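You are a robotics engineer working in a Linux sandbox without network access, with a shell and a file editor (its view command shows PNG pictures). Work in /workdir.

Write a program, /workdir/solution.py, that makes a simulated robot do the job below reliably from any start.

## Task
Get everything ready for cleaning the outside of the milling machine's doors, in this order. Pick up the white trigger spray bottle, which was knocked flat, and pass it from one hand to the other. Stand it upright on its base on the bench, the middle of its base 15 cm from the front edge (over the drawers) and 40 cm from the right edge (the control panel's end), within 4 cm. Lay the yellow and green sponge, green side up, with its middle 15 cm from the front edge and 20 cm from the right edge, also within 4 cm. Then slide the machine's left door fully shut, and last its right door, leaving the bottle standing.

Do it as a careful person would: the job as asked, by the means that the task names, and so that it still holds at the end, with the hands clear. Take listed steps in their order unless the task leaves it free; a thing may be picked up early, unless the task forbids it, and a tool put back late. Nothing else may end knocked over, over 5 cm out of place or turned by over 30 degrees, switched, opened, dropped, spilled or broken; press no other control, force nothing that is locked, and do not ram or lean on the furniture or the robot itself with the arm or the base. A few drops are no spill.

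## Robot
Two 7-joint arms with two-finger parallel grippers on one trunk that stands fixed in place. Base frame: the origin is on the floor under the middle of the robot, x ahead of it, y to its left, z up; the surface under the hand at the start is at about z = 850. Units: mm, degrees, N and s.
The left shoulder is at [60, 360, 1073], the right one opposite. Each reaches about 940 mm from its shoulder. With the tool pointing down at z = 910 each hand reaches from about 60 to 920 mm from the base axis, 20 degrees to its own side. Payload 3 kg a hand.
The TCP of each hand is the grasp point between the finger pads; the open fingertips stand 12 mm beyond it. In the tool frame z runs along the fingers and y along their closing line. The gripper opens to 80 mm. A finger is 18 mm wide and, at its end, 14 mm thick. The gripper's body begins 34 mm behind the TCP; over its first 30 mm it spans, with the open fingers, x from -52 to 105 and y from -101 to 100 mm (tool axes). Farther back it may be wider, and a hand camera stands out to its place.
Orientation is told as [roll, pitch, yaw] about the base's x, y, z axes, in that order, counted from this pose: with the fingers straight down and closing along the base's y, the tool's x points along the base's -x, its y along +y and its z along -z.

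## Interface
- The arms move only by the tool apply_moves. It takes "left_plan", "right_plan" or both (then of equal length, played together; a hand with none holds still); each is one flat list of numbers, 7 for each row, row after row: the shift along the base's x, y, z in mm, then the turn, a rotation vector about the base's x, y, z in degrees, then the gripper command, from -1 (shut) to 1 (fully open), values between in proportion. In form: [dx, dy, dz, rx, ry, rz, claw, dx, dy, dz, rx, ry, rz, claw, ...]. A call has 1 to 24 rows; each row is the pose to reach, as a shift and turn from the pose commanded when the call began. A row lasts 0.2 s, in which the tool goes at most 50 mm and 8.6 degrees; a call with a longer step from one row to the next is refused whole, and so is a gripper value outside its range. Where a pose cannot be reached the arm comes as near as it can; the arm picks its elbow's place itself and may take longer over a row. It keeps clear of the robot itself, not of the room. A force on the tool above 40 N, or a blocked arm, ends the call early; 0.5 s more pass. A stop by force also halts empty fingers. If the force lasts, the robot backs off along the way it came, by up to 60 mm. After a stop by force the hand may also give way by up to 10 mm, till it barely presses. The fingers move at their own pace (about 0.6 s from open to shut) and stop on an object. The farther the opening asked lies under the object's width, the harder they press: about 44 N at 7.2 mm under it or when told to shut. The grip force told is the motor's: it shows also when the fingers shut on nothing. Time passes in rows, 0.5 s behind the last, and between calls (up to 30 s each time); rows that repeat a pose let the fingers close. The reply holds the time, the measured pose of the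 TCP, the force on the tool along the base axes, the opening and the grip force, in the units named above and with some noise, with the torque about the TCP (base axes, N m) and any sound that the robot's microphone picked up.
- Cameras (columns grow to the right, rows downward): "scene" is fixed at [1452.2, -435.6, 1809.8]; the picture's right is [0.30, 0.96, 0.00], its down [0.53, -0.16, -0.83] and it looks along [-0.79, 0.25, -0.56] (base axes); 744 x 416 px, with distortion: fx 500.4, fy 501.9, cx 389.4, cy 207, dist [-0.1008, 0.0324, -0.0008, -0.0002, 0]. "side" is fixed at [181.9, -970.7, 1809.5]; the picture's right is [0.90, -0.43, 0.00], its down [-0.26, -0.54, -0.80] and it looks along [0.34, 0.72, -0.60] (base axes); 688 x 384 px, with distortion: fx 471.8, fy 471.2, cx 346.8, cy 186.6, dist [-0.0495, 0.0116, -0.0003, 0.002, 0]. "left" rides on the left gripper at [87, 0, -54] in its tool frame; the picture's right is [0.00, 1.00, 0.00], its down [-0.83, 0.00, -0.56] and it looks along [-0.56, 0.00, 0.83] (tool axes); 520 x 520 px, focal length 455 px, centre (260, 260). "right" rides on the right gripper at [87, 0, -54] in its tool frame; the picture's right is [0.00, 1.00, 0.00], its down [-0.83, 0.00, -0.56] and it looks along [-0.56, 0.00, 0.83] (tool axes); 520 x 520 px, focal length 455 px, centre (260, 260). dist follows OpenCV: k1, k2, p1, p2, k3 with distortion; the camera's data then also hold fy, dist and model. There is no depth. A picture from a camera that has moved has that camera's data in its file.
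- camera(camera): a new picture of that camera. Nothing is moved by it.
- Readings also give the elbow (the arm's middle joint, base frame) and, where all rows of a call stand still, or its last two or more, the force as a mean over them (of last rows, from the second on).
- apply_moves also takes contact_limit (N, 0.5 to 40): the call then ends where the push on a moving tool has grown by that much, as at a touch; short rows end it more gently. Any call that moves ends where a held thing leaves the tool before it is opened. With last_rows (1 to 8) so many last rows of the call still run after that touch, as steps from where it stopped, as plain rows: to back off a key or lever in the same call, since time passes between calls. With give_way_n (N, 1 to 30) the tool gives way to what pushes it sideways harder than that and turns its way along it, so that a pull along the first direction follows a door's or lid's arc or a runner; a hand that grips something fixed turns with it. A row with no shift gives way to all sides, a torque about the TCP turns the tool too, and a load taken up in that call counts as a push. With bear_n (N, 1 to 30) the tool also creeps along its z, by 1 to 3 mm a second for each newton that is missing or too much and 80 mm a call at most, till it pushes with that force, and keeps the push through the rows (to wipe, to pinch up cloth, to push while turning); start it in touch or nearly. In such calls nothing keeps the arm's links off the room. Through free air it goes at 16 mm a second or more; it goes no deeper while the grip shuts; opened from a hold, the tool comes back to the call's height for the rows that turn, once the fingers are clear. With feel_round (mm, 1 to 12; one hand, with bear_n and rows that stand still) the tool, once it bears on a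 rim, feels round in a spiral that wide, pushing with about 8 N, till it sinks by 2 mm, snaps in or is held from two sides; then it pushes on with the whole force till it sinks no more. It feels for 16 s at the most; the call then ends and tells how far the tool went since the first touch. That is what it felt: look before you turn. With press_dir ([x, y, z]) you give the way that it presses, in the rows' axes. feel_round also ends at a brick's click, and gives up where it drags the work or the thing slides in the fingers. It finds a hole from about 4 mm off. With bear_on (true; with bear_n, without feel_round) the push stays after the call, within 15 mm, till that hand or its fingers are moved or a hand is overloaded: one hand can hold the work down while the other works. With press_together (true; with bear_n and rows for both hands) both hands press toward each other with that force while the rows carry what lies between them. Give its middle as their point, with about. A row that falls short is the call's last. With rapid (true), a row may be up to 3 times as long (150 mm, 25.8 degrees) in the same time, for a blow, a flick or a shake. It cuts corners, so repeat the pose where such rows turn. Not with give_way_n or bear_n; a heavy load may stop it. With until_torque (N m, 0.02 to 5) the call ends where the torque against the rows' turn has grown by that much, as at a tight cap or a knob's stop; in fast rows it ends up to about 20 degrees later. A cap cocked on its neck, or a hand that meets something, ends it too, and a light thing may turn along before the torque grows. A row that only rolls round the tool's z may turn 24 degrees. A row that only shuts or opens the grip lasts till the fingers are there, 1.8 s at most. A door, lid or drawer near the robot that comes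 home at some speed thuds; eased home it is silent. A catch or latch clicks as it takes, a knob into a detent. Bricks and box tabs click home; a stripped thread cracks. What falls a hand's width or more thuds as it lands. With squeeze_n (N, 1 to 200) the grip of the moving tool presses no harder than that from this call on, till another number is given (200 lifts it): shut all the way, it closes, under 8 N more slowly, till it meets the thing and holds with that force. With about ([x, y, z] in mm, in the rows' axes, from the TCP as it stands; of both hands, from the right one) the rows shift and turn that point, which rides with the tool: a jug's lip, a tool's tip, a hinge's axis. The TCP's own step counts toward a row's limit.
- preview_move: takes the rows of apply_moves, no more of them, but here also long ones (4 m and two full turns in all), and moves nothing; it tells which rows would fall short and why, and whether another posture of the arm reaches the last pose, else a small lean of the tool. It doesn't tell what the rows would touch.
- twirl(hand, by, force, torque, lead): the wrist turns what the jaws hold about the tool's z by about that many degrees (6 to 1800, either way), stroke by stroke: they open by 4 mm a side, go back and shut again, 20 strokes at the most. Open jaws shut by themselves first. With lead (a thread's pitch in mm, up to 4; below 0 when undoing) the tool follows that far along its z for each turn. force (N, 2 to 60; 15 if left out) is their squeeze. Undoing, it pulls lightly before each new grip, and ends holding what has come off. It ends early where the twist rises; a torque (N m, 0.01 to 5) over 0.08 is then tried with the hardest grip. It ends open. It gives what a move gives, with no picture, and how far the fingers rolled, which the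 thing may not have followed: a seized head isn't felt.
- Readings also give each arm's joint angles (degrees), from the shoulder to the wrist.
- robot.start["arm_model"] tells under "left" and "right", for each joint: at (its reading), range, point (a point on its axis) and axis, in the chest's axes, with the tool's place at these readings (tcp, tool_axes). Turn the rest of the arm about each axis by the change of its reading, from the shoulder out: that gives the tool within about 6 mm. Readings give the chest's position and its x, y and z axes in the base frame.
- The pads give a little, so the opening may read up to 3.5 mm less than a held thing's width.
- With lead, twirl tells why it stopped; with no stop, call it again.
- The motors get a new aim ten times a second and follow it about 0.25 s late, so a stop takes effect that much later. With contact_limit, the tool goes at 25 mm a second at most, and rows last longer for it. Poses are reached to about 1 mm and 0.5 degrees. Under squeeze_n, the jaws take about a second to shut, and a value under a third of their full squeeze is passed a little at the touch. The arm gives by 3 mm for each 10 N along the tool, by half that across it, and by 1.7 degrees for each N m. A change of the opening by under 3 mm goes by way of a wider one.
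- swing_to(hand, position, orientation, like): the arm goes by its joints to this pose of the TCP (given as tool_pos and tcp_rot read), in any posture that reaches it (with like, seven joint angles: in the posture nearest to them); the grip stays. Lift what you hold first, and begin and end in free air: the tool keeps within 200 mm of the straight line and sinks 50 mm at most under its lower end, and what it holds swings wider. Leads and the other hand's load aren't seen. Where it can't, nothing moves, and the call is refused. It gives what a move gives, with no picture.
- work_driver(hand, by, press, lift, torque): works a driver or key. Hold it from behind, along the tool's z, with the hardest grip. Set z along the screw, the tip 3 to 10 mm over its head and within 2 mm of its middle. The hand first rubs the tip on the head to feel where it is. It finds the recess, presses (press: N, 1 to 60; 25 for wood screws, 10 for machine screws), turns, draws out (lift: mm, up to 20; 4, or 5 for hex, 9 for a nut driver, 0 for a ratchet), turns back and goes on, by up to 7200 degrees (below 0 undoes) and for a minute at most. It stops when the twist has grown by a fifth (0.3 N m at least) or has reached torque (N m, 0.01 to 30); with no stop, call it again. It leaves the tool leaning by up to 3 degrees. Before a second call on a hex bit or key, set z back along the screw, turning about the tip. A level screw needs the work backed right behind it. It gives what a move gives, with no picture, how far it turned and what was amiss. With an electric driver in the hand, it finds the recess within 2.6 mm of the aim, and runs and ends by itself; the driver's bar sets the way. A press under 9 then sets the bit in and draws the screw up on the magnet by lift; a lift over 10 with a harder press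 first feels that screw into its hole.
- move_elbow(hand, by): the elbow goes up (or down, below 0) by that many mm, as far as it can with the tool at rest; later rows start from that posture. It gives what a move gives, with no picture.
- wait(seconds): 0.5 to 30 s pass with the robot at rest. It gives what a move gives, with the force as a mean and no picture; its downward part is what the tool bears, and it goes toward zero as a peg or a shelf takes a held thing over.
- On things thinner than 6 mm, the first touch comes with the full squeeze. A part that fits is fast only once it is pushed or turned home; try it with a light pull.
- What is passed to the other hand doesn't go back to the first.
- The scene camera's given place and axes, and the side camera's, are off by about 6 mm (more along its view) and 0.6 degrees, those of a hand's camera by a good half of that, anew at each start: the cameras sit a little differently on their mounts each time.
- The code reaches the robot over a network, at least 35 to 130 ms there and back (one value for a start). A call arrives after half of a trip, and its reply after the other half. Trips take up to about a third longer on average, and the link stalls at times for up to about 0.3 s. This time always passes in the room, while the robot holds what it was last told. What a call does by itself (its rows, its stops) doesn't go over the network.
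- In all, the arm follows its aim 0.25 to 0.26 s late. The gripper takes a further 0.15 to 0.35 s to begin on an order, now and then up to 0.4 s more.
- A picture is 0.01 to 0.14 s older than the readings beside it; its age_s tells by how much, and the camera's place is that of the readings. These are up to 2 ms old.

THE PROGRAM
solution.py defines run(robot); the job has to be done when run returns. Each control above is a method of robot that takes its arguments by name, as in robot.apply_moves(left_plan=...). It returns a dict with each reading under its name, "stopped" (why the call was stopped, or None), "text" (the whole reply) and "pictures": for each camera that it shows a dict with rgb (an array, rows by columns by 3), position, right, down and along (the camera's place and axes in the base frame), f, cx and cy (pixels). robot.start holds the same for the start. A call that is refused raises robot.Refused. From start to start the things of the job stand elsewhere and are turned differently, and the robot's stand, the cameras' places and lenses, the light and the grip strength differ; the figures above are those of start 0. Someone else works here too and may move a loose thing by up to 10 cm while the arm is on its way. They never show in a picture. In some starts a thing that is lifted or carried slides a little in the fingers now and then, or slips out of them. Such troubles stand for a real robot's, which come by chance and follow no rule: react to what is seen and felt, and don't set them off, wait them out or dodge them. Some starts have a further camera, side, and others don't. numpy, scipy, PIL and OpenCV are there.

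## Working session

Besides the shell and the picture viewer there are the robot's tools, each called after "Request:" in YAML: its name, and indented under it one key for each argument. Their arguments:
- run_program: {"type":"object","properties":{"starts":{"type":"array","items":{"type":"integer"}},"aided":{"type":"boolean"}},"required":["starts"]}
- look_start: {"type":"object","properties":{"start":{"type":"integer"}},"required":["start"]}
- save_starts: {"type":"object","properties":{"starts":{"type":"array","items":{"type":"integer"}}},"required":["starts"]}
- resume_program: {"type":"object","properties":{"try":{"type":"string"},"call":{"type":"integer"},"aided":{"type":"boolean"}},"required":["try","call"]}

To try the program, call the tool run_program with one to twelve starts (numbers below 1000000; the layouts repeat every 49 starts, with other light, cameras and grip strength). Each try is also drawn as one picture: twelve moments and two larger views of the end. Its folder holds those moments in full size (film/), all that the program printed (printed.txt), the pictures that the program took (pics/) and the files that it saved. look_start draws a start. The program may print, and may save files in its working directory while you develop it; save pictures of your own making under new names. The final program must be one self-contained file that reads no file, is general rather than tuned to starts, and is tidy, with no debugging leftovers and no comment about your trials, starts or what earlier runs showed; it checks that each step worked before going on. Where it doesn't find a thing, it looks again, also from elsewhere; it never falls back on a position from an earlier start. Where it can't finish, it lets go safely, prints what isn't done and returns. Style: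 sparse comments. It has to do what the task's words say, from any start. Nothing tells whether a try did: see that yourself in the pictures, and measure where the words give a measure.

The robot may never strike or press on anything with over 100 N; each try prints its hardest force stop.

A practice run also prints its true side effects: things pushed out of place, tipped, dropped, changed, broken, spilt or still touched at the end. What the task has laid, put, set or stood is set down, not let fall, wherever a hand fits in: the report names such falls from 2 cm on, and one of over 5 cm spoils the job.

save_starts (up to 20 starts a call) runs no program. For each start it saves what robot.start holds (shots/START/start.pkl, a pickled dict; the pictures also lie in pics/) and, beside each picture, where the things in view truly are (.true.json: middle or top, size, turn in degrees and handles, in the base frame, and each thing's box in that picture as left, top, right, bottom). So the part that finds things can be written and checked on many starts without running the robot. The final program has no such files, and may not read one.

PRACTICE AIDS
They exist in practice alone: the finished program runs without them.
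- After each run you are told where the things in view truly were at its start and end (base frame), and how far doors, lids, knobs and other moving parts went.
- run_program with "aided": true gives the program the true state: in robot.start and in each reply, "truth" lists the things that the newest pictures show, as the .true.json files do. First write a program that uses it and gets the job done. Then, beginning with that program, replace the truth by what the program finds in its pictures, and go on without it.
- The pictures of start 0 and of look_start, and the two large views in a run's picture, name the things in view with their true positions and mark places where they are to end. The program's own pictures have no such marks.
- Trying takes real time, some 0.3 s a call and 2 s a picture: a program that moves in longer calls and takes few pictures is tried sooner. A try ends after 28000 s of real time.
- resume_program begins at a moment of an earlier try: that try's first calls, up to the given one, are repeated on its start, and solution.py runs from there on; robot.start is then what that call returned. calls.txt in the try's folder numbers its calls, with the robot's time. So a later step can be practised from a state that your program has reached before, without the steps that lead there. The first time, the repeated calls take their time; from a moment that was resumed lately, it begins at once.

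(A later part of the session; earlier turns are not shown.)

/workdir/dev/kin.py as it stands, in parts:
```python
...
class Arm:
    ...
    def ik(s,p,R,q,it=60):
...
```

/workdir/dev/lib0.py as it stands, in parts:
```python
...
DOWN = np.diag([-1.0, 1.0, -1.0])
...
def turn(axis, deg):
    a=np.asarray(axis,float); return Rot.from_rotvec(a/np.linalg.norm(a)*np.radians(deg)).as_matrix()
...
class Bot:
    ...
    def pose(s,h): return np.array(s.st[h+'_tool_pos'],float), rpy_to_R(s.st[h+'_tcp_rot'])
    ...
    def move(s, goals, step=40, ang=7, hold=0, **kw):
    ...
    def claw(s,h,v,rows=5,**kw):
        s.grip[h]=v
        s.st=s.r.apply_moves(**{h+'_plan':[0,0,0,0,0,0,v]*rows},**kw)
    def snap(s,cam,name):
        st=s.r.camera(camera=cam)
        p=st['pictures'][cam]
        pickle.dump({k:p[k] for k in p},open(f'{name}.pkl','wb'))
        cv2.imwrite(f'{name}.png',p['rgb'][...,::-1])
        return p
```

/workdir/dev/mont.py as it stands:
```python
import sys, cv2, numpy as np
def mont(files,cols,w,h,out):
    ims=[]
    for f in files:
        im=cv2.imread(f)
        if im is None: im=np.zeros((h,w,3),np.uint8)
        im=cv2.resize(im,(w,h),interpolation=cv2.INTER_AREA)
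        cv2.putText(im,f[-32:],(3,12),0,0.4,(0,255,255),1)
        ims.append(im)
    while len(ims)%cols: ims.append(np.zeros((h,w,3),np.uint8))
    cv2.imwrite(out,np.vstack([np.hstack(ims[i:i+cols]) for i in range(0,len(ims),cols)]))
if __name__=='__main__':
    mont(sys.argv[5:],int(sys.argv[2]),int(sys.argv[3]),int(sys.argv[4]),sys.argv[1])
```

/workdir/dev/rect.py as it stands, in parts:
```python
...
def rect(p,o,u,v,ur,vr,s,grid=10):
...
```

```bash
cd /workdir; R=runs/006_start0; sed -n '1,62p' $R/printed.txt | grep -v "right \[400\|right \[399" | cut -c1-190; python3 dev/mont.py dev/m1.png 4 480 480 $R/{i_r,j_r,m_l,m_r,q_r,q_l,i_l}.png; python3 -c "
import cv2,numpy as np
a=cv2.imread('$R/j_d.png')[80:300,150:400]; b=cv2.imread('$R/j_s.png')[40:260,250:500]
cv2.imwrite('dev/m2.png',cv2.resize(np.hstack([a,b]),None,fx=3,fy=3,interpolation=cv2.INTER_CUBIC))"
```

```text
d t 8.4 stopped None
    left [369.4, 273.2, 879.4] [-0.1, -0.1, -140.9] F [0.3, 1.2, 0.6] M [-0.01, -0.02, -0.02] w 55.8 0.0 q [33.8, -16.1, -22.1, 169.9, -13.8, 25.9, -115.9]
e t 10.3 stopped None
    left [369.4, 273.4, 879.8] [-0.2, -0.1, -141.0] F [-0.1, 0.2, 0.5] M [0.02, 0.04, 0.02] w 29.5 43.8 q [33.8, -16.2, -22.1, 169.9, -13.9, 26.1, -116.0]
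928 t 11.7 stopped None
    left [368.7, 270.8, 928.4] [0.0, -0.2, -140.8] F [-0.8, 0.9, -4.0] M [-0.01, 0.14, 0.11] w 29.5 44.2 q [32.7, -26.9, -20.0, 168.5, -14.3, 37.9, -114.8]
    right [401.0, -349.5, 1300.8] [0.0, 0.0, 0.0] F [0.8, -0.6, 0.5] M [0.0, 0.01, 0.0] w 79.9 0.1 q [3.5, -35.7, -1.1, 118.5, -0.6, 97.3, 2.5]
   TRUE {'centre': [411.0, 308.0, 912.0], 'yaw': -50.0, 'tilt': 75, 'foot_top_z': [846.0, 978.0]}
971 t 13.1 stopped None
    left [369.0, 274.8, 970.0] [0.4, -14.7, -141.2] F [-0.2, -0.3, -3.6] M [0.03, 0.0, -0.09] w 29.5 43.8 q [37.2, -30.1, -28.7, 160.6, -2.7, 55.3, -126.5]
   TRUE {'centre': [407.0, 308.0, 940.0], 'yaw': -50.0, 'tilt': 60, 'foot_top_z': [845.0, 1035.0]}
1006 t 14.5 stopped None
    left [379.3, 280.3, 1005.5] [-0.2, -30.1, -140.7] F [1.6, 0.1, -4.0] M [-0.02, -0.04, -0.06] w 29.5 43.5 q [41.1, -25.2, -36.9, 149.5, 7.6, 71.9, -134.9]
    right [401.0, -349.7, 1300.7] [0.0, 0.0, 0.0] F [-0.3, 1.0, 0.4] M [0.0, 0.0, 0.01] w 79.9 0.0 q [3.5, -35.7, -1.1, 118.5, -0.7, 97.2, 2.5]
   TRUE {'centre': [409.0, 308.0, 963.0], 'yaw': -50.0, 'tilt': 45, 'foot_top_z': [845.0, 1081.0]}
1031 t 15.7 stopped None
    left [389.1, 286.7, 1030.8] [0.1, -45.1, -141.0] F [0.6, -0.3, -4.2] M [-0.01, 0.1, 0.03] w 29.5 44.1 q [44.4, -16.4, -45.1, 139.4, 17.5, 87.4, -143.3]
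   TRUE {'centre': [410.0, 306.0, 979.0], 'yaw': -49.0, 'tilt': 30, 'foot_top_z': [846.0, 1112.0]}
1055 t 17.1 stopped None
    left [400.5, 299.5, 1054.1] [0.2, -61.8, -141.2] F [0.3, -0.5, -7.7] M [0.01, -0.06, 0.0] w 29.6 44.1 q [45.0, -1.3, -52.8, 128.3, 28.1, 107.7, -153.9]
   TRUE {'centre': [400.0, 302.0, 995.0], 'yaw': -49.0, 'tilt': 1, 'foot_top_z': [859.0, 1131.0]}
1090 t 18.5 stopped None
    left [402.0, 298.4, 1090.7] [0.0, -80.1, -141.1] F [0.3, -0.2, -8.0] M [0.06, -0.06, 0.02] w 29.6 44.1 q [39.8, 11.7, -52.8, 120.1, 36.9, 129.9, -159.6]
   TRUE {'centre': [396.0, 297.0, 1031.0], 'yaw': -48.0, 'tilt': 5, 'foot_top_z': [894.0, 1169.0]}
f t 20.3 stopped None
    left [408.4, 249.6, 1092.3] [-0.9, -88.0, -114.2] F [-0.5, -0.5, -8.3] M [0.14, -0.08, 0.01] w 29.2 43.2 q [40.5, -2.3, -54.1, 137.7, 57.5, 112.8, -143.1]
    right [401.0, -349.7, 1300.8] [0.0, 0.0, 0.0] F [-1.3, -0.1, -0.3] M [0.01, 0.03, -0.01] w 79.9 0.0 q [3.5, -35.7, -1.1, 118.5, -0.6, 97.3, 2.5]
g t 23.3 stopped None
    left [399.5, 100.6, 1091.4] [179.0, -82.3, 91.0] F [0.2, 0.7, -8.0] M [0.13, 0.01, 0.01] w 29.2 43.3 q [50.7, -18.8, -40.9, 158.4, 96.7, 79.9, -146.6]
   TRUE {'centre': [397.0, 91.0, 1033.0], 'yaw': 3.0, 'tilt': 7, 'foot_top_z': [895.0, 1171.0]}
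h t 26.9 stopped None
    left [380.1, -101.2, 1093.1] [-175.9, -89.7, 85.9] F [0.1, -0.2, -7.9] M [0.03, -0.02, 0.0] w 29.2 42.8 q [64.5, -5.6, -21.1, 143.0, 124.4, 61.4, -147.6]
   TRUE {'centre': [377.0, -102.0, 1034.0], 'yaw': 4.0, 'tilt': 3, 'foot_top_z': [897.0, 1171.0]}
h2 t 29.0 stopped None
    left [380.2, -101.2, 1093.1] [-175.1, -89.7, 85.2] F [-0.5, -0.1, -8.0] M [-0.02, -0.02, -0.01] w 29.2 43.1 q [64.5, -5.6, -21.1, 143.0, 124.3, 61.4, -147.6]
    right [401.0, -349.8, 1300.8] [0.0, 0.0, 0.0] F [-0.9, -1.0, 0.4] M [0.01, 0.02, 0.0] w 79.9 0.0 q [3.4, -35.7, -1.1, 118.5, -0.6, 97.2, 2.5]
i t 30.9 stopped None
    left [380.0, -101.4, 1093.0] [-176.6, -89.8, 86.7] F [0.4, -0.8, -8.3] M [-0.03, -0.05, 0.0] w 29.2 43.0 q [64.5, -5.6, -21.1, 143.0, 124.3, 61.4, -147.6]
    right [376.1, -99.6, 1254.0] [-0.2, 0.1, -0.1] F [0.2, -0.3, -1.0] M [0.03, -0.03, -0.03] w 52.3 0.0 q [10.0, -28.7, 22.1, 117.9, 10.3, 89.2, 29.5]
every row is in reach
j t 35.7 stopped None
    left [380.2, -101.1, 1093.1] [-175.1, -89.7, 85.1] F [0.5, 0.5, -8.2] M [0.0, 0.01, -0.01] w 29.2 43.7 q [64.5, -5.6, -21.1, 143.0, 124.3, 61.4, -147.6]
    right [382.1, -99.5, 1153.0] [0.0, 0.0, 0.0] F [0.5, -0.1, -0.2] M [0.0, -0.03, 0.01] w 52.3 0.1 q [10.8, -28.9, 23.6, 132.8, 11.6, 74.3, 28.6]
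k t 37.9 stopped None
    left [380.3, -99.9, 1092.6] [-119.8, -89.8, 29.3] F [0.1, 3.6, -8.8] M [0.04, 0.06, -0.35] w 29.1 43.2 q [64.3, -5.6, -21.3, 143.0, 123.4, 61.8, -147.1]
    right [382.3, -101.0, 1153.3] [-0.5, 0.0, 0.6] F [-0.3, -2.7, 0.2] M [-0.21, -0.02, 0.35] w 24.6 43.7 q [10.8, -28.8, 23.7, 132.7, 11.1, 74.6, 28.1]
   TRUE {'centre': [377.0, -104.0, 1033.0], 'yaw': 3.0, 'tilt': 2, 'foot_top_z': [897.0, 1169.0]}
l t 40.1 stopped None
    left [382.2, -99.7, 1095.1] [-165.0, -89.7, 75.1] F [5.5, 3.0, -2.1] M [0.02, -0.06, -0.1] w 56.0 0.1 q [64.3, -5.8, -21.3, 142.9, 123.9, 61.5, -147.2]
    right [380.7, -100.2, 1149.7] [-0.3, 0.7, 0.2] F [-4.1, -3.1, 0.1] M [-0.1, 0.26, 0.09] w 23.9 44.1 q [10.8, -28.6, 23.7, 132.9, 11.6, 74.7, 28.4]
   TRUE {'centre': [373.0, -102.0, 1030.0], 'yaw': 0.0, 'tilt': 2, 'foot_top_z': [893.0, 1166.0]}
m t 41.7 stopped None
    left [376.7, 0.8, 1090.1] [-125.7, -89.8, 35.7] F [-0.8, -0.4, 0.9] M [0.01, -0.03, 0.0] w 56.3 0.1 q [60.6, -18.0, -29.7, 154.8, 110.8, 63.6, -146.3]
    right [382.4, -100.1, 1150.4] [0.0, 0.0, 0.0] F [0.6, -1.0, -1.7] M [0.01, -0.03, 0.0] w 24.1 43.8 q [10.8, -28.8, 23.7, 133.1, 11.6, 73.9, 28.6]
```

View /workdir/dev/m1.png

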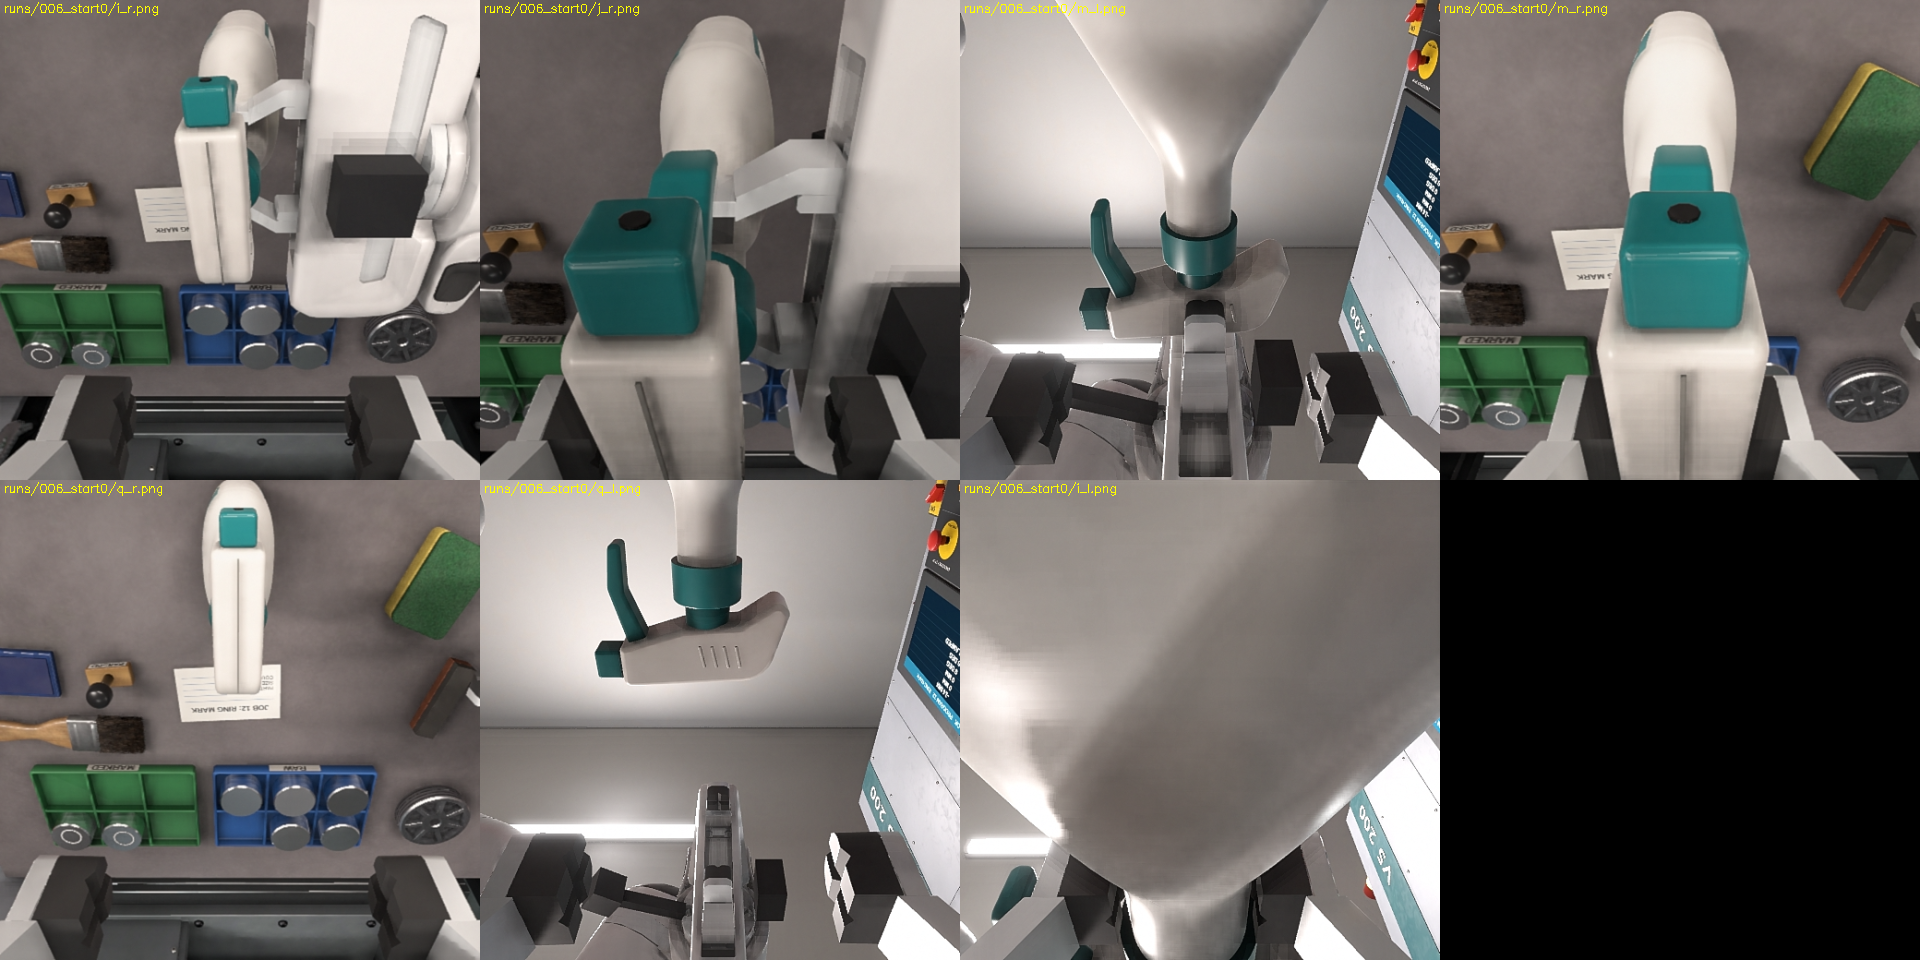

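View /workdir/dev/m2.png

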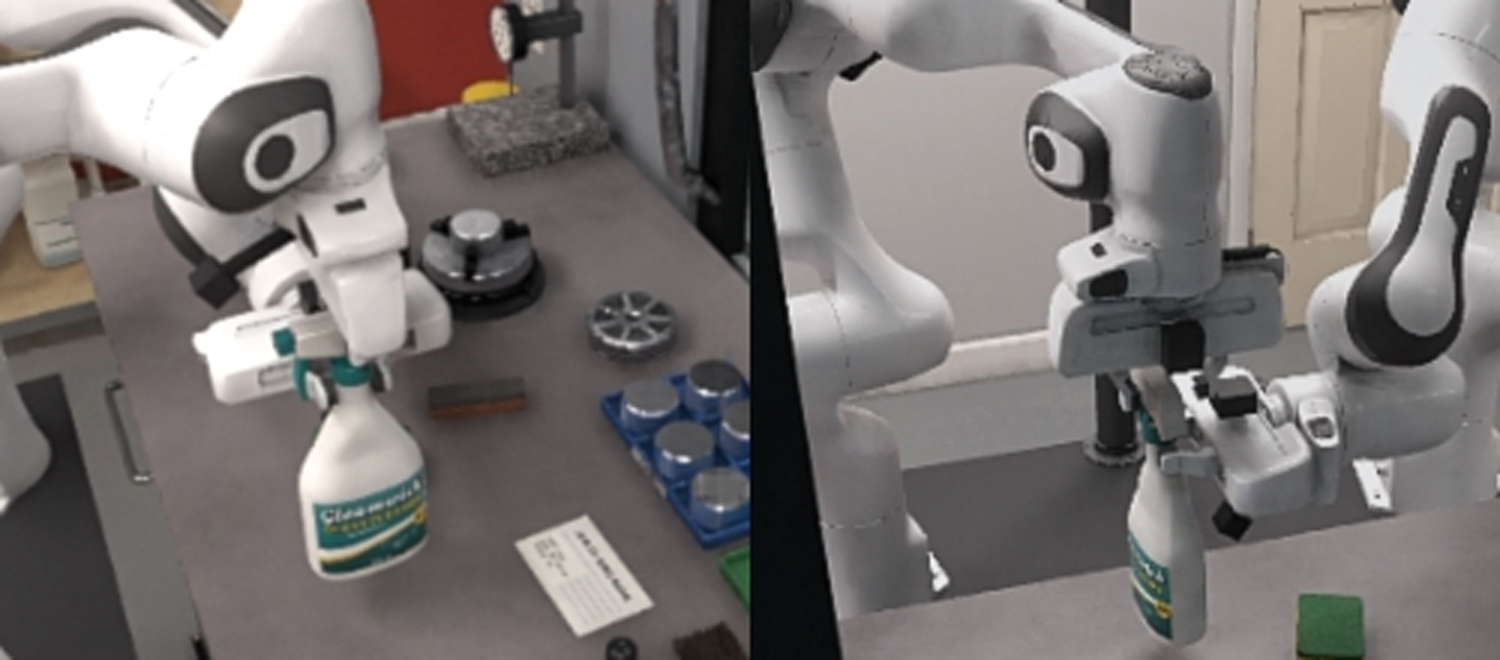

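```bash
cd /workdir; cat > dev/t.py <<'E'
import sys; sys.path.insert(0,'dev')
from rect import *
R='runs/004_start0/'
ims=[rect(L(R+n+'.pkl'),[878,0,0],[0,-1,0],[0,0,-1],yr,(-1400,-830),1.5,10) for n,yr in(('d_l',(-400,-220)),('e_l',(-400,-220)),('d_r',(360,560)),('e_r',(360,600)))]
ims+=[rect(L(R+n+'.pkl'),[0,y,0],[1,0,0],[0,0,-1],(800,1000),(-1400,-830),1.5,10) for n,y in(('f_l',314),('f_r',-454))]
cv2.imwrite('dev/m1.png',np.hstack(ims))
for n in('d_l','e_l','f_l','d_r','e_r','f_r'): print(n,L(R+n+'.pkl')['position'])
E
python3 dev/t.py
cat > dev/t2.py <<'E'
import sys,pickle; sys.path.insert(0,'dev')
from kin import *; from lib0 import *
np.set_printoptions(precision=0,suppress=True,linewidth=200)
st=pickle.load(open('shots/0/start.pkl','rb'))
L=Arm(st,'left'); Rr=Arm(st,'right')
def Rn(head,pitch): return turn([0,0,1],head)@turn([0,1,0],-pitch)@DOWN
for z in (1000,1073,1150,1200,1250):
  for y in (250,300,330,360,400):
    best=(0,)
    for pitch in (45,55,60,65,70,75,80,90):
        q=Rr.q0; x=700; 
        while True:
            hd=np.degrees(np.arctan2(y,x-60))
            q1,e=Rr.ik(np.array([x,y-360,z]),Rn(hd,pitch),q)
            if e>1: break
            q=q1; x+=4
        if x>best[0]: best=(x-4,pitch,q)
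    print(z,y,best)
E
python3 dev/t2.py
```

```text
d_l [ 501.6  251.1 1216.3]
e_l [ 522.5  449.8 1137.9]
f_l [ 589.2   68.  1127.4]
d_r [ 504.8 -349.1 1217.5]
e_r [ 521.9 -488.9 1131.7]
f_r [ 595.8 -210.4 1127.9]
1000 250 (968, 60, array([15., 79., -0., 27.,  0., 14., -0.]))
1000 300 (952, 60, array([ 16.,  78.,   7.,  30., -11.,  13.,   5.]))
1000 330 (940, 60, array([ 17.,  75.,   8.,  34., -13.,  11.,   6.]))
1000 360 (928, 60, array([ 19.,  75.,   9.,  34., -16.,  11.,   7.]))
1000 400 (912, 65, array([ 22.,  81.,   9.,  27., -15.,   8.,   7.]))
1073 250 (968, 65, array([19., 70., -8., 36., 14., 10., -7.]))
1073 300 (956, 65, array([19., 75., -0., 27.,  1., 13., -0.]))
1073 330 (944, 65, array([19., 72.,  4., 32., -6., 11.,  3.]))
1073 360 (932, 65, array([ 19.,  72.,   8.,  32., -13.,  12.,   6.]))
1073 400 (916, 70, array([25., 76.,  0., 27., -0.,  7.,  0.]))
1150 250 (968, 70, array([16., 70., -2., 27.,  2., 13., -1.]))
1150 300 (952, 70, array([21., 70., -9., 28., 13., 13., -5.]))
1150 330 (940, 75, array([ 25.,  70., -10.,  31.,  19.,   5., -10.]))
1150 360 (928, 75, array([26., 69., -7., 32., 15.,  4., -8.]))
1150 400 (912, 75, array([25., 72.,  0., 27., -0.,  7.,  0.]))
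1200 250 (960, 75, array([ 20.,  64., -10.,  34.,  18.,   8.,  -9.]))
1200 300 (944, 75, array([ 23.,  64., -10.,  35.,  19.,   7., -10.]))
1200 330 (936, 75, array([22., 68., -3., 27.,  5., 11., -2.]))
1200 360 (924, 75, array([24., 68., -4., 27.,  6., 10., -3.]))
1200 400 (904, 80, array([28., 67., -5., 31., 11.,  2., -7.]))
1250 250 (952, 80, array([ 20.,  63., -10.,  31.,  18.,   6.,  -9.]))
1250 300 (936, 80, array([ 23.,  62., -10.,  33.,  20.,   6., -11.]))
1250 330 (924, 80, array([ 26.,  61., -10.,  35.,  20.,   5., -12.]))
1250 360 (912, 80, array([27., 61., -8., 35., 16.,  4., -9.]))
1250 400 (896, 80, array([25., 62.,  1., 32., -2.,  5.,  1.]))
```

View /workdir/dev/m1.png

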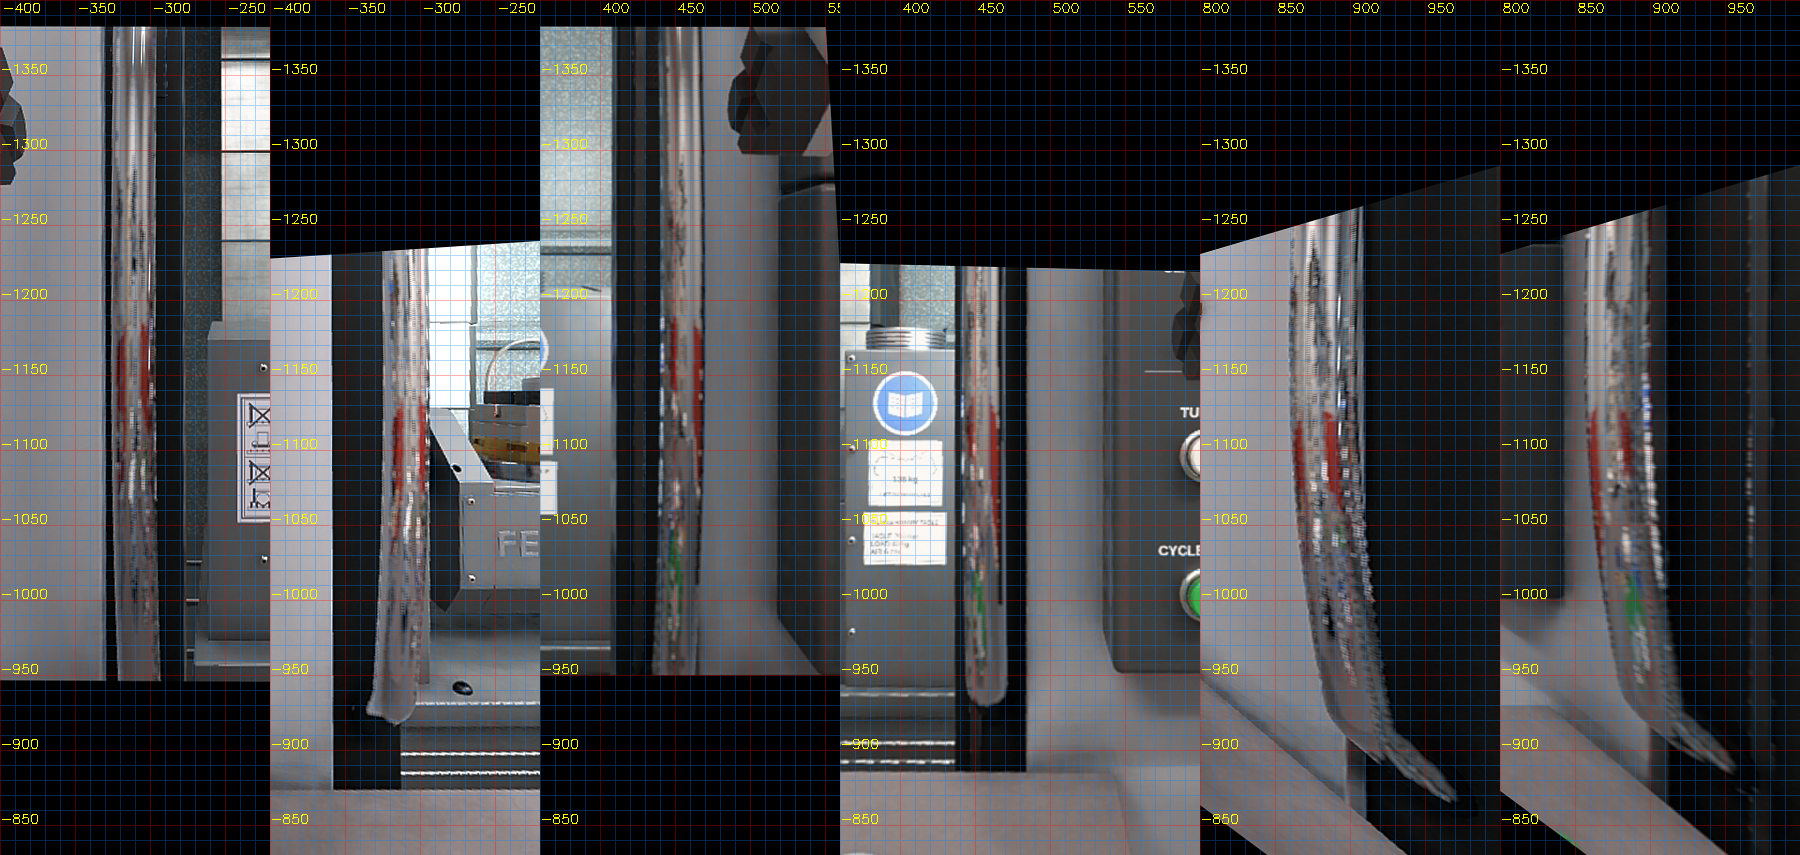

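```bash
cd /workdir; cat > dev/t.py <<'E'
import sys; sys.path.insert(0,'dev')
from rect import *
R='runs/004_start0/'
def ray(p,uv): 
    d=p['along']+p['right']*(uv[0]-p['cx'])/p['f']+p['down']*(uv[1]-p['cy'])/p['f']; return p['position'],d/np.linalg.norm(d)
def tri(*obs):
    A=np.zeros((3,3));b=np.zeros(3)
    for n,uv in obs:
        o,d=ray(L(R+n+'.pkl'),uv); M=np.eye(3)-np.outer(d,d); A+=M;b+=M@o
    return np.linalg.solve(A,b).round()
print('cycle',tri(('e_r',(74,216)),('f_r',(47,219))))
print('turn+',tri(('e_r',(62,337)),('f_r',(39,311))))
print('panel corner front',tri(('e_r',(158,168)),('f_r',(105,162))))
print('bench corner',tri(('e_r',(163,96)),('f_r',(145,88))))
print('stile wall edge bottom R',tri(('e_r',(230,101)),('f_r',(197,73))))
print('stile inner edge bottom R',tri(('e_r',(283,104)),('f_r',(271,47))))
print('stile wall edge L',tri(('e_l',(265,93)),('f_l',(320,67))))
E
python3 dev/t.py; python3 dev/mont.py dev/m1.png 2 900 900 runs/004_start0/{e_r,f_r}.png; python3 dev/mont.py dev/m2.png 3 620 350 $(for i in 2 4 7 9 13 15 16 17 18; do echo shots/$i/pics/000_side.png; done)
```

```text
cycle [ 859. -602. 1007.]
turn+ [ 859. -601. 1097.]
panel corner front [ 875. -543.  956.]
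bench corner [ 929. -551.  848.]
stile wall edge bottom R [ 934. -484.  847.]
stile inner edge bottom R [ 981. -421.  813.]
stile wall edge L [935. 344. 832.]
```

View /workdir/dev/m2.png

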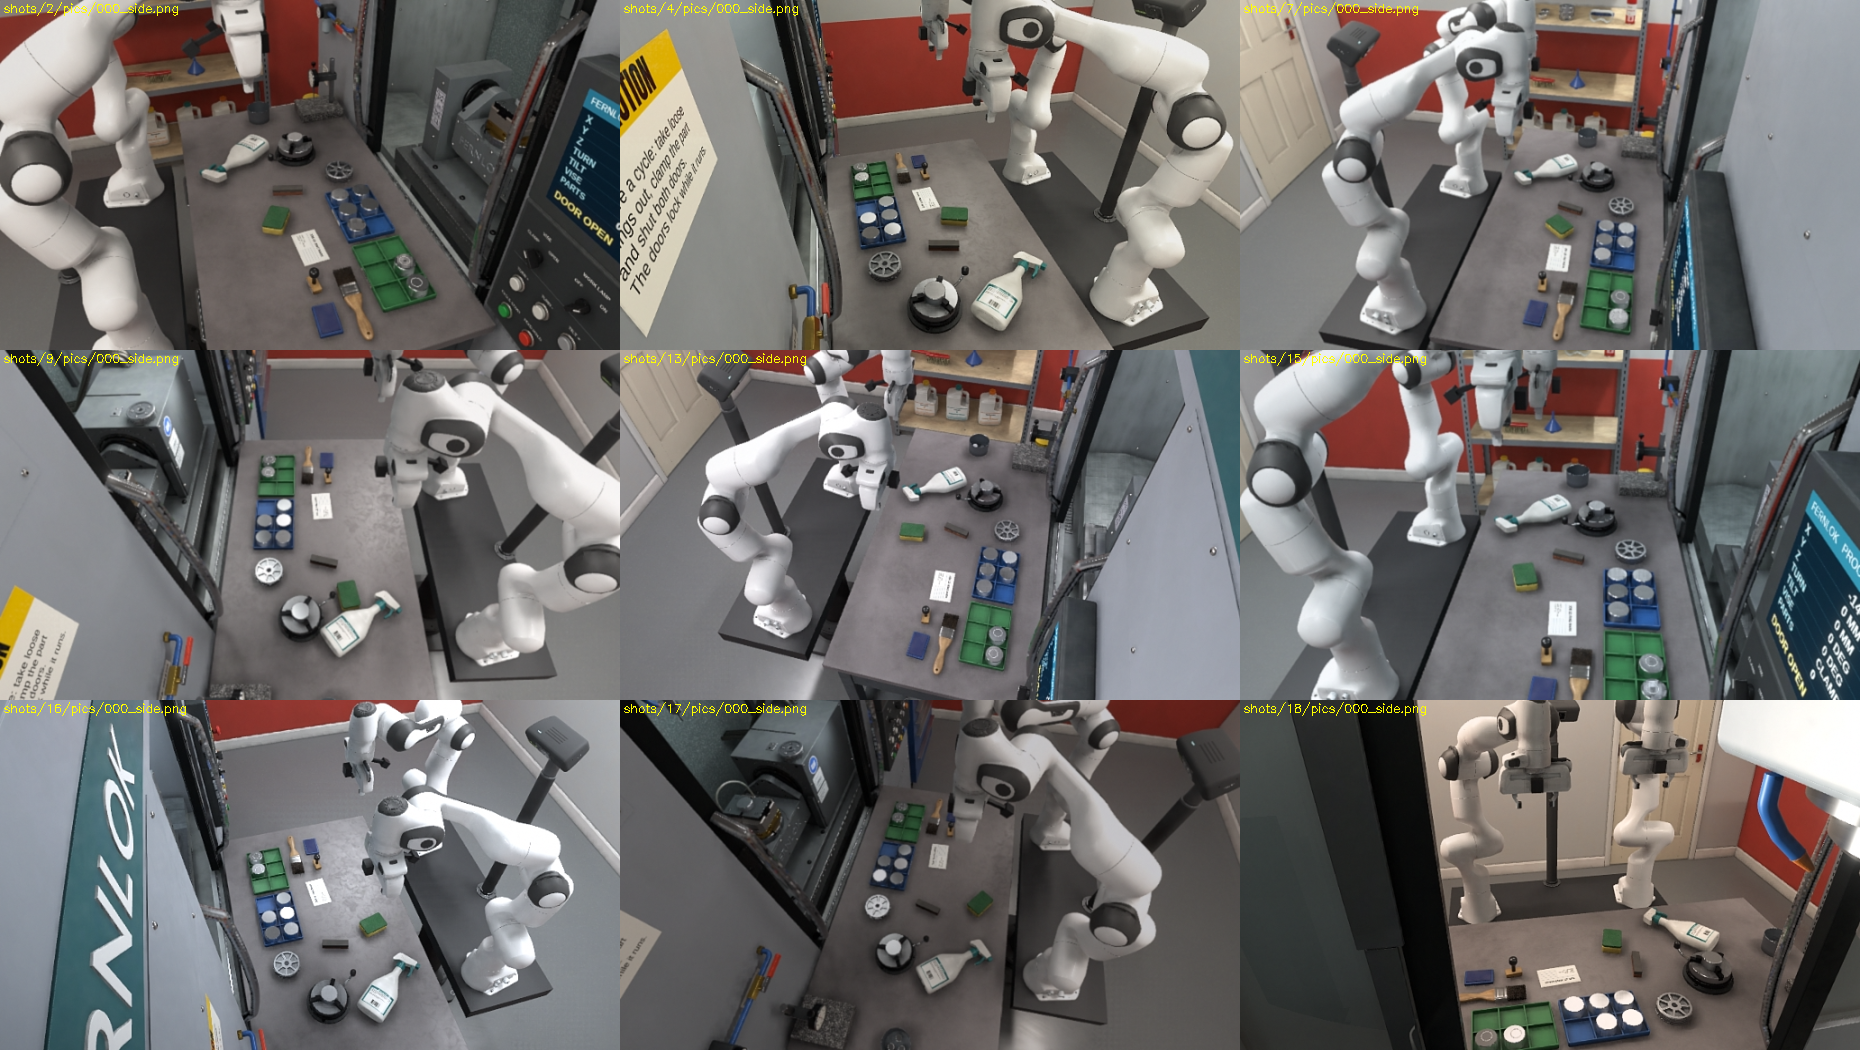

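```bash
cd /workdir; cat > dev/e4.py <<'E'
def get(st,name):
    for t in st['truth']:
        if t['name']==name: return t
def Rn(head,pitch): return turn([0,0,1],head)@turn([0,1,0],-pitch)@DOWN
def one(b,h,tag):
    st=b.st; print(tag,'t',st['time_s'],st[h+'_tool_pos'],st[h+'_tcp_rot'],'F',st[h+'_wrist_force'],'M',st[h+'_moment'],'w',st[h+'_width'],'q',st[h+'_joint angles'],st['stopped'], [l for l in st['text'].split('\n') if 'sound' in l or 'hear' in l or 'short' in l])
def run(robot):
    b=Bot(robot)
    for h,s in(('left',1),('right',-1)):
        H=np.array(get(robot.start,h+' sliding door')['handles'][0]); H[2]=1115; H[0]+=1
        D=lambda: print('   door',(get(b.r.camera(camera='side'),h+' sliding door') or {}).get('now'))
        def ori(p): return Rn(np.degrees(np.arctan2(p[1]-360*s,p[0]-60)),70)
        R=ori(H)
        b.move({h:([700,H[1],1200],R)}); one(b,h,'a'); b.snap(h,h+'_a')
        b.move({h:(H-R[:,2]*60,R)}); one(b,h,'b'); b.snap(h,h+'_b')
        b.move({h:(H,R)},contact_limit=8); one(b,h,'c'); b.snap(h,h+'_c')
        b.claw(h,-0.15); one(b,h,'d')
        for k in (10,30,100,200,260,300,330,345,355,362):
            p=H-[0,s*k,0]
            b.move({h:(p,ori(p))},step=15 if k<=300 else 4); one(b,h,str(k)); D()
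            if b.st['stopped']: break
        b.snap(h,h+'_e'); b.snap('side',h+'_es')
        print(b.st['text'])
        p,R=b.pose(h)
        b.move({h:(p+[0,s*3,0],R)}); b.claw(h,-0.05)
        b.move({h:(p-R[:,2]*80,R)},step=15); one(b,h,'f'); D()
        b.move({h:([680,p[1]+s*80,1200],ori(p))}); b.snap(h,h+'_g')
        b.grip[h]=1
        b.move({h:([500,s*330,1350],Rn(0,20))})
E
cat dev/lib0.py dev/e4.py > solution.py
```

```text
(no output)
```

Request:
run_program:
  starts: [11]
  aided: true

```text
start 11: the program ran to its end; ended at 95 s after 92 calls; force stops 0; side effects: none; picture: runs/007_start11/film.png
truly, at the start (base frame, mm): spray bottle middle [463.0, 311.0, 877.0], turned -51.0 degrees; loading bench top [585.0, 75.0, 850.0], turned -90.0 degrees; sponge middle [502.0, 26.0, 866.0]; left sliding door middle [1019.0, 491.0, 1372.0], slid to 353.0 (shut 0.0, open 353.0); right sliding door middle [1019.0, -627.0, 1372.0], slid to 353.0 (shut 0.0, open 353.0)
truly, at the end (base frame, mm): spray bottle middle [463.0, 311.0, 877.0], turned -51.0 degrees; loading bench top [585.0, 75.0, 850.0], turned -90.0 degrees; sponge middle [502.0, 26.0, 866.0]; left sliding door middle [1019.0, 247.0, 1372.0], slid to 109.2 (shut 0.0, open 353.0); right sliding door middle [1019.0, -274.0, 1372.0], slid to -0.0 (shut 0.0, open 353.0); right chuck jaw middle [668.0, 271.0, 911.0], slid to 7.9 (shut 0.0, open 10.0); round aluminium slug middle [690.0, 310.0, 917.0], turned -87.0 degrees; chuck lever middle [589.0, 251.0, 896.0], turned to 90.2 degrees (shut 0.0, open 100.0); rear chuck jaw middle [734.0, 310.0, 911.0], slid to 7.9 (shut 0.0, open 10.0); oilstone middle [605.0, 100.0, 862.0], turned -15.0 degrees; spoked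 aluminium wheel middle [805.0, 140.0, 864.0], turned -80.0 degrees; round aluminium slug middle [758.0, 4.0, 870.0], turned -90.0 degrees; air valve lever middle [927.0, 524.0, 1240.0], turned to 90.0 degrees (shut 0.0, open 90.0); round aluminium slug middle [832.0, 4.0, 870.0], turned 60.0 degrees
truly, parts that move: left sliding door slides from 0 (shut) to 353 (open) mm: 353 at the start, 109.2 to 353 on the way, 109.2 at the end; right sliding door slides from 0 (shut) to 353 (open) mm: 353 at the start, -0 to 353 on the way, -0 at the end; rear chuck jaw slides from 0 (shut) to 10 (open) mm: 7.9 at the start, 7.9 to 7.9 on the way, 7.9 at the end; left chuck jaw slides from 0 (shut) to 10 (open) mm: 7.9 at the start, 7.9 to 7.9 on the way, 7.9 at the end; right chuck jaw slides from 0 (shut) to 10 (open) mm: 7.9 at the start, 7.9 to 7.9 on the way, 7.9 at the end; air valve lever turns from 0 (shut) to 90 (open) degrees: 90 at the start, 90 to 90 on the way, 90 at the end; chuck lever turns from 0 (shut) to 100 (open) degrees: 90.2 at the start, 90.2 to 90.2 on the way, 90.2 at the end; gauge plunger knob slides from 0 (shut) to 15 (open) mm: -0 at the start, -0 to -0 on the way, -0 at the end
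, -0.7, -12.5, 1.7] None []
   door 353.0
30 t 71.8 [928.9, -419.7, 1115.6] [-0.1, -70.4, -3.9] F [-1.6, -5.9, 0.9] M [0.05, -0.04, 0.0] w 34.5 q [-3.6, 44.2, -0.7, 78.8, -1.0, -13.4, 1.3] None []
   door 321.5
100 t 73.5 [928.1, -357.0, 1115.4] [-0.1, -69.8, 0.1] F [-2.4, -7.8, -0.4] M [0.03, -0.01, -0.08] w 34.7 q [0.7, 43.5, -0.9, 79.8, -0.7, -13.1, 1.3] None []
   door 258.8
200 t 75.6 [930.3, -252.7, 1115.5] [-0.7, -69.8, 7.6] F [-0.5, -6.6, 0.4] M [-0.02, 0.02, -0.04] w 34.6 q [7.5, 45.2, -0.8, 76.6, -0.8, -11.6, 1.0] None []
   door 154.6
260 t 77.2 [929.1, -194.9, 1115.3] [-0.3, -70.3, 11.3] F [2.3, -5.7, 3.2] M [-0.12, -0.01, 0.03] w 34.9 q [10.4, 47.2, 0.2, 73.4, -1.2, -10.9, 0.8] None []
   door 96.6
300 t 78.6 [929.9, -151.8, 1115.3] [0.3, -70.0, 13.3] F [3.5, -5.4, 1.6] M [-0.08, -0.04, 0.05] w 34.3 q [13.1, 49.3, 0.4, 69.5, -1.1, -8.8, 0.9] None []
   door 53.6
330 t 80.7 [929.6, -128.3, 1115.1] [-0.5, -70.0, 15.3] F [2.5, -10.9, 0.7] M [-0.13, 0.0, -0.03] w 35.1 q [15.3, 50.8, -0.8, 66.9, -0.8, -7.7, 1.2] None []
   door 30.4
345 t 82.4 [929.2, -109.0, 1115.1] [0.0, -70.0, 16.5] F [2.8, -9.9, 3.1] M [-0.13, -0.04, 0.0] w 35.0 q [15.4, 52.1, 0.9, 64.6, -1.5, -6.7, 0.6] None []
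   door 10.8
355 t 83.7 [929.1, -98.3, 1114.8] [0.1, -70.1, 16.5] F [3.4, -8.6, 2.3] M [-0.13, -0.05, 0.04] w 34.9 q [17.0, 52.9, -0.6, 63.2, -0.9, -6.2, 1.4] None ['heard: click']
   door -0.0
362 t 84.9 [929.5, -97.9, 1114.6] [-0.5, -70.0, 17.1] F [-1.3, -15.8, 0.2] M [-0.14, -0.02, -0.11] w 35.8 q [17.2, 53.1, -0.8, 62.8, -0.9, -5.9, 1.4] None []
   door -0.0
time_s: 84.9
left_tool_pos: [641.2, 187.3, 1230.4]
left_tcp_rot: [-2.1, -60.2, -13.6]
left_wrist_force: [-0.2, -0.3, -0.2]
left_moment: [0.01, 0.0, -0.01]
left_width: 80.1
left_grip_force: 0.1
left_joint angles: [-80.2, -22.6, 73.2, 109.9, -105.5, -32.3, 118.1]
left_elbow: [122.4, 248.9, 1372.7]
right_tool_pos: [929.5, -97.9, 1114.6]
right_tcp_rot: [-0.5, -70.0, 17.1]
right_wrist_force: [-1.3, -15.8, 0.2]
right_moment: [-0.14, -0.02, -0.11]
right_width: 35.8
right_grip_force: 8.0
right_joint angles: [17.2, 53.1, -0.8, 62.8, -0.9, -5.9, 1.4]
right_elbow: [350.6, -270.8, 1197.3]
right joints allow a turn about the tool's z of: [170.0, -260.0]
chest position: [-0.2, -0.6, 1072.9]
chest axes: [[1.0, 0.0, 0.0], [0.0, 1.0, 0.0006], [0.0, -0.0006, 1.0]]
f t 90.5 [854.8, -108.8, 1140.9] [0.9, -69.9, 16.5] F [-0.1, -0.6, -0.4] M [0.01, -0.03, 0.03] w 37.6 q [18.0, 34.8, -0.8, 90.7, -0.8, -15.4, 1.4] None []
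   door -0.0
```

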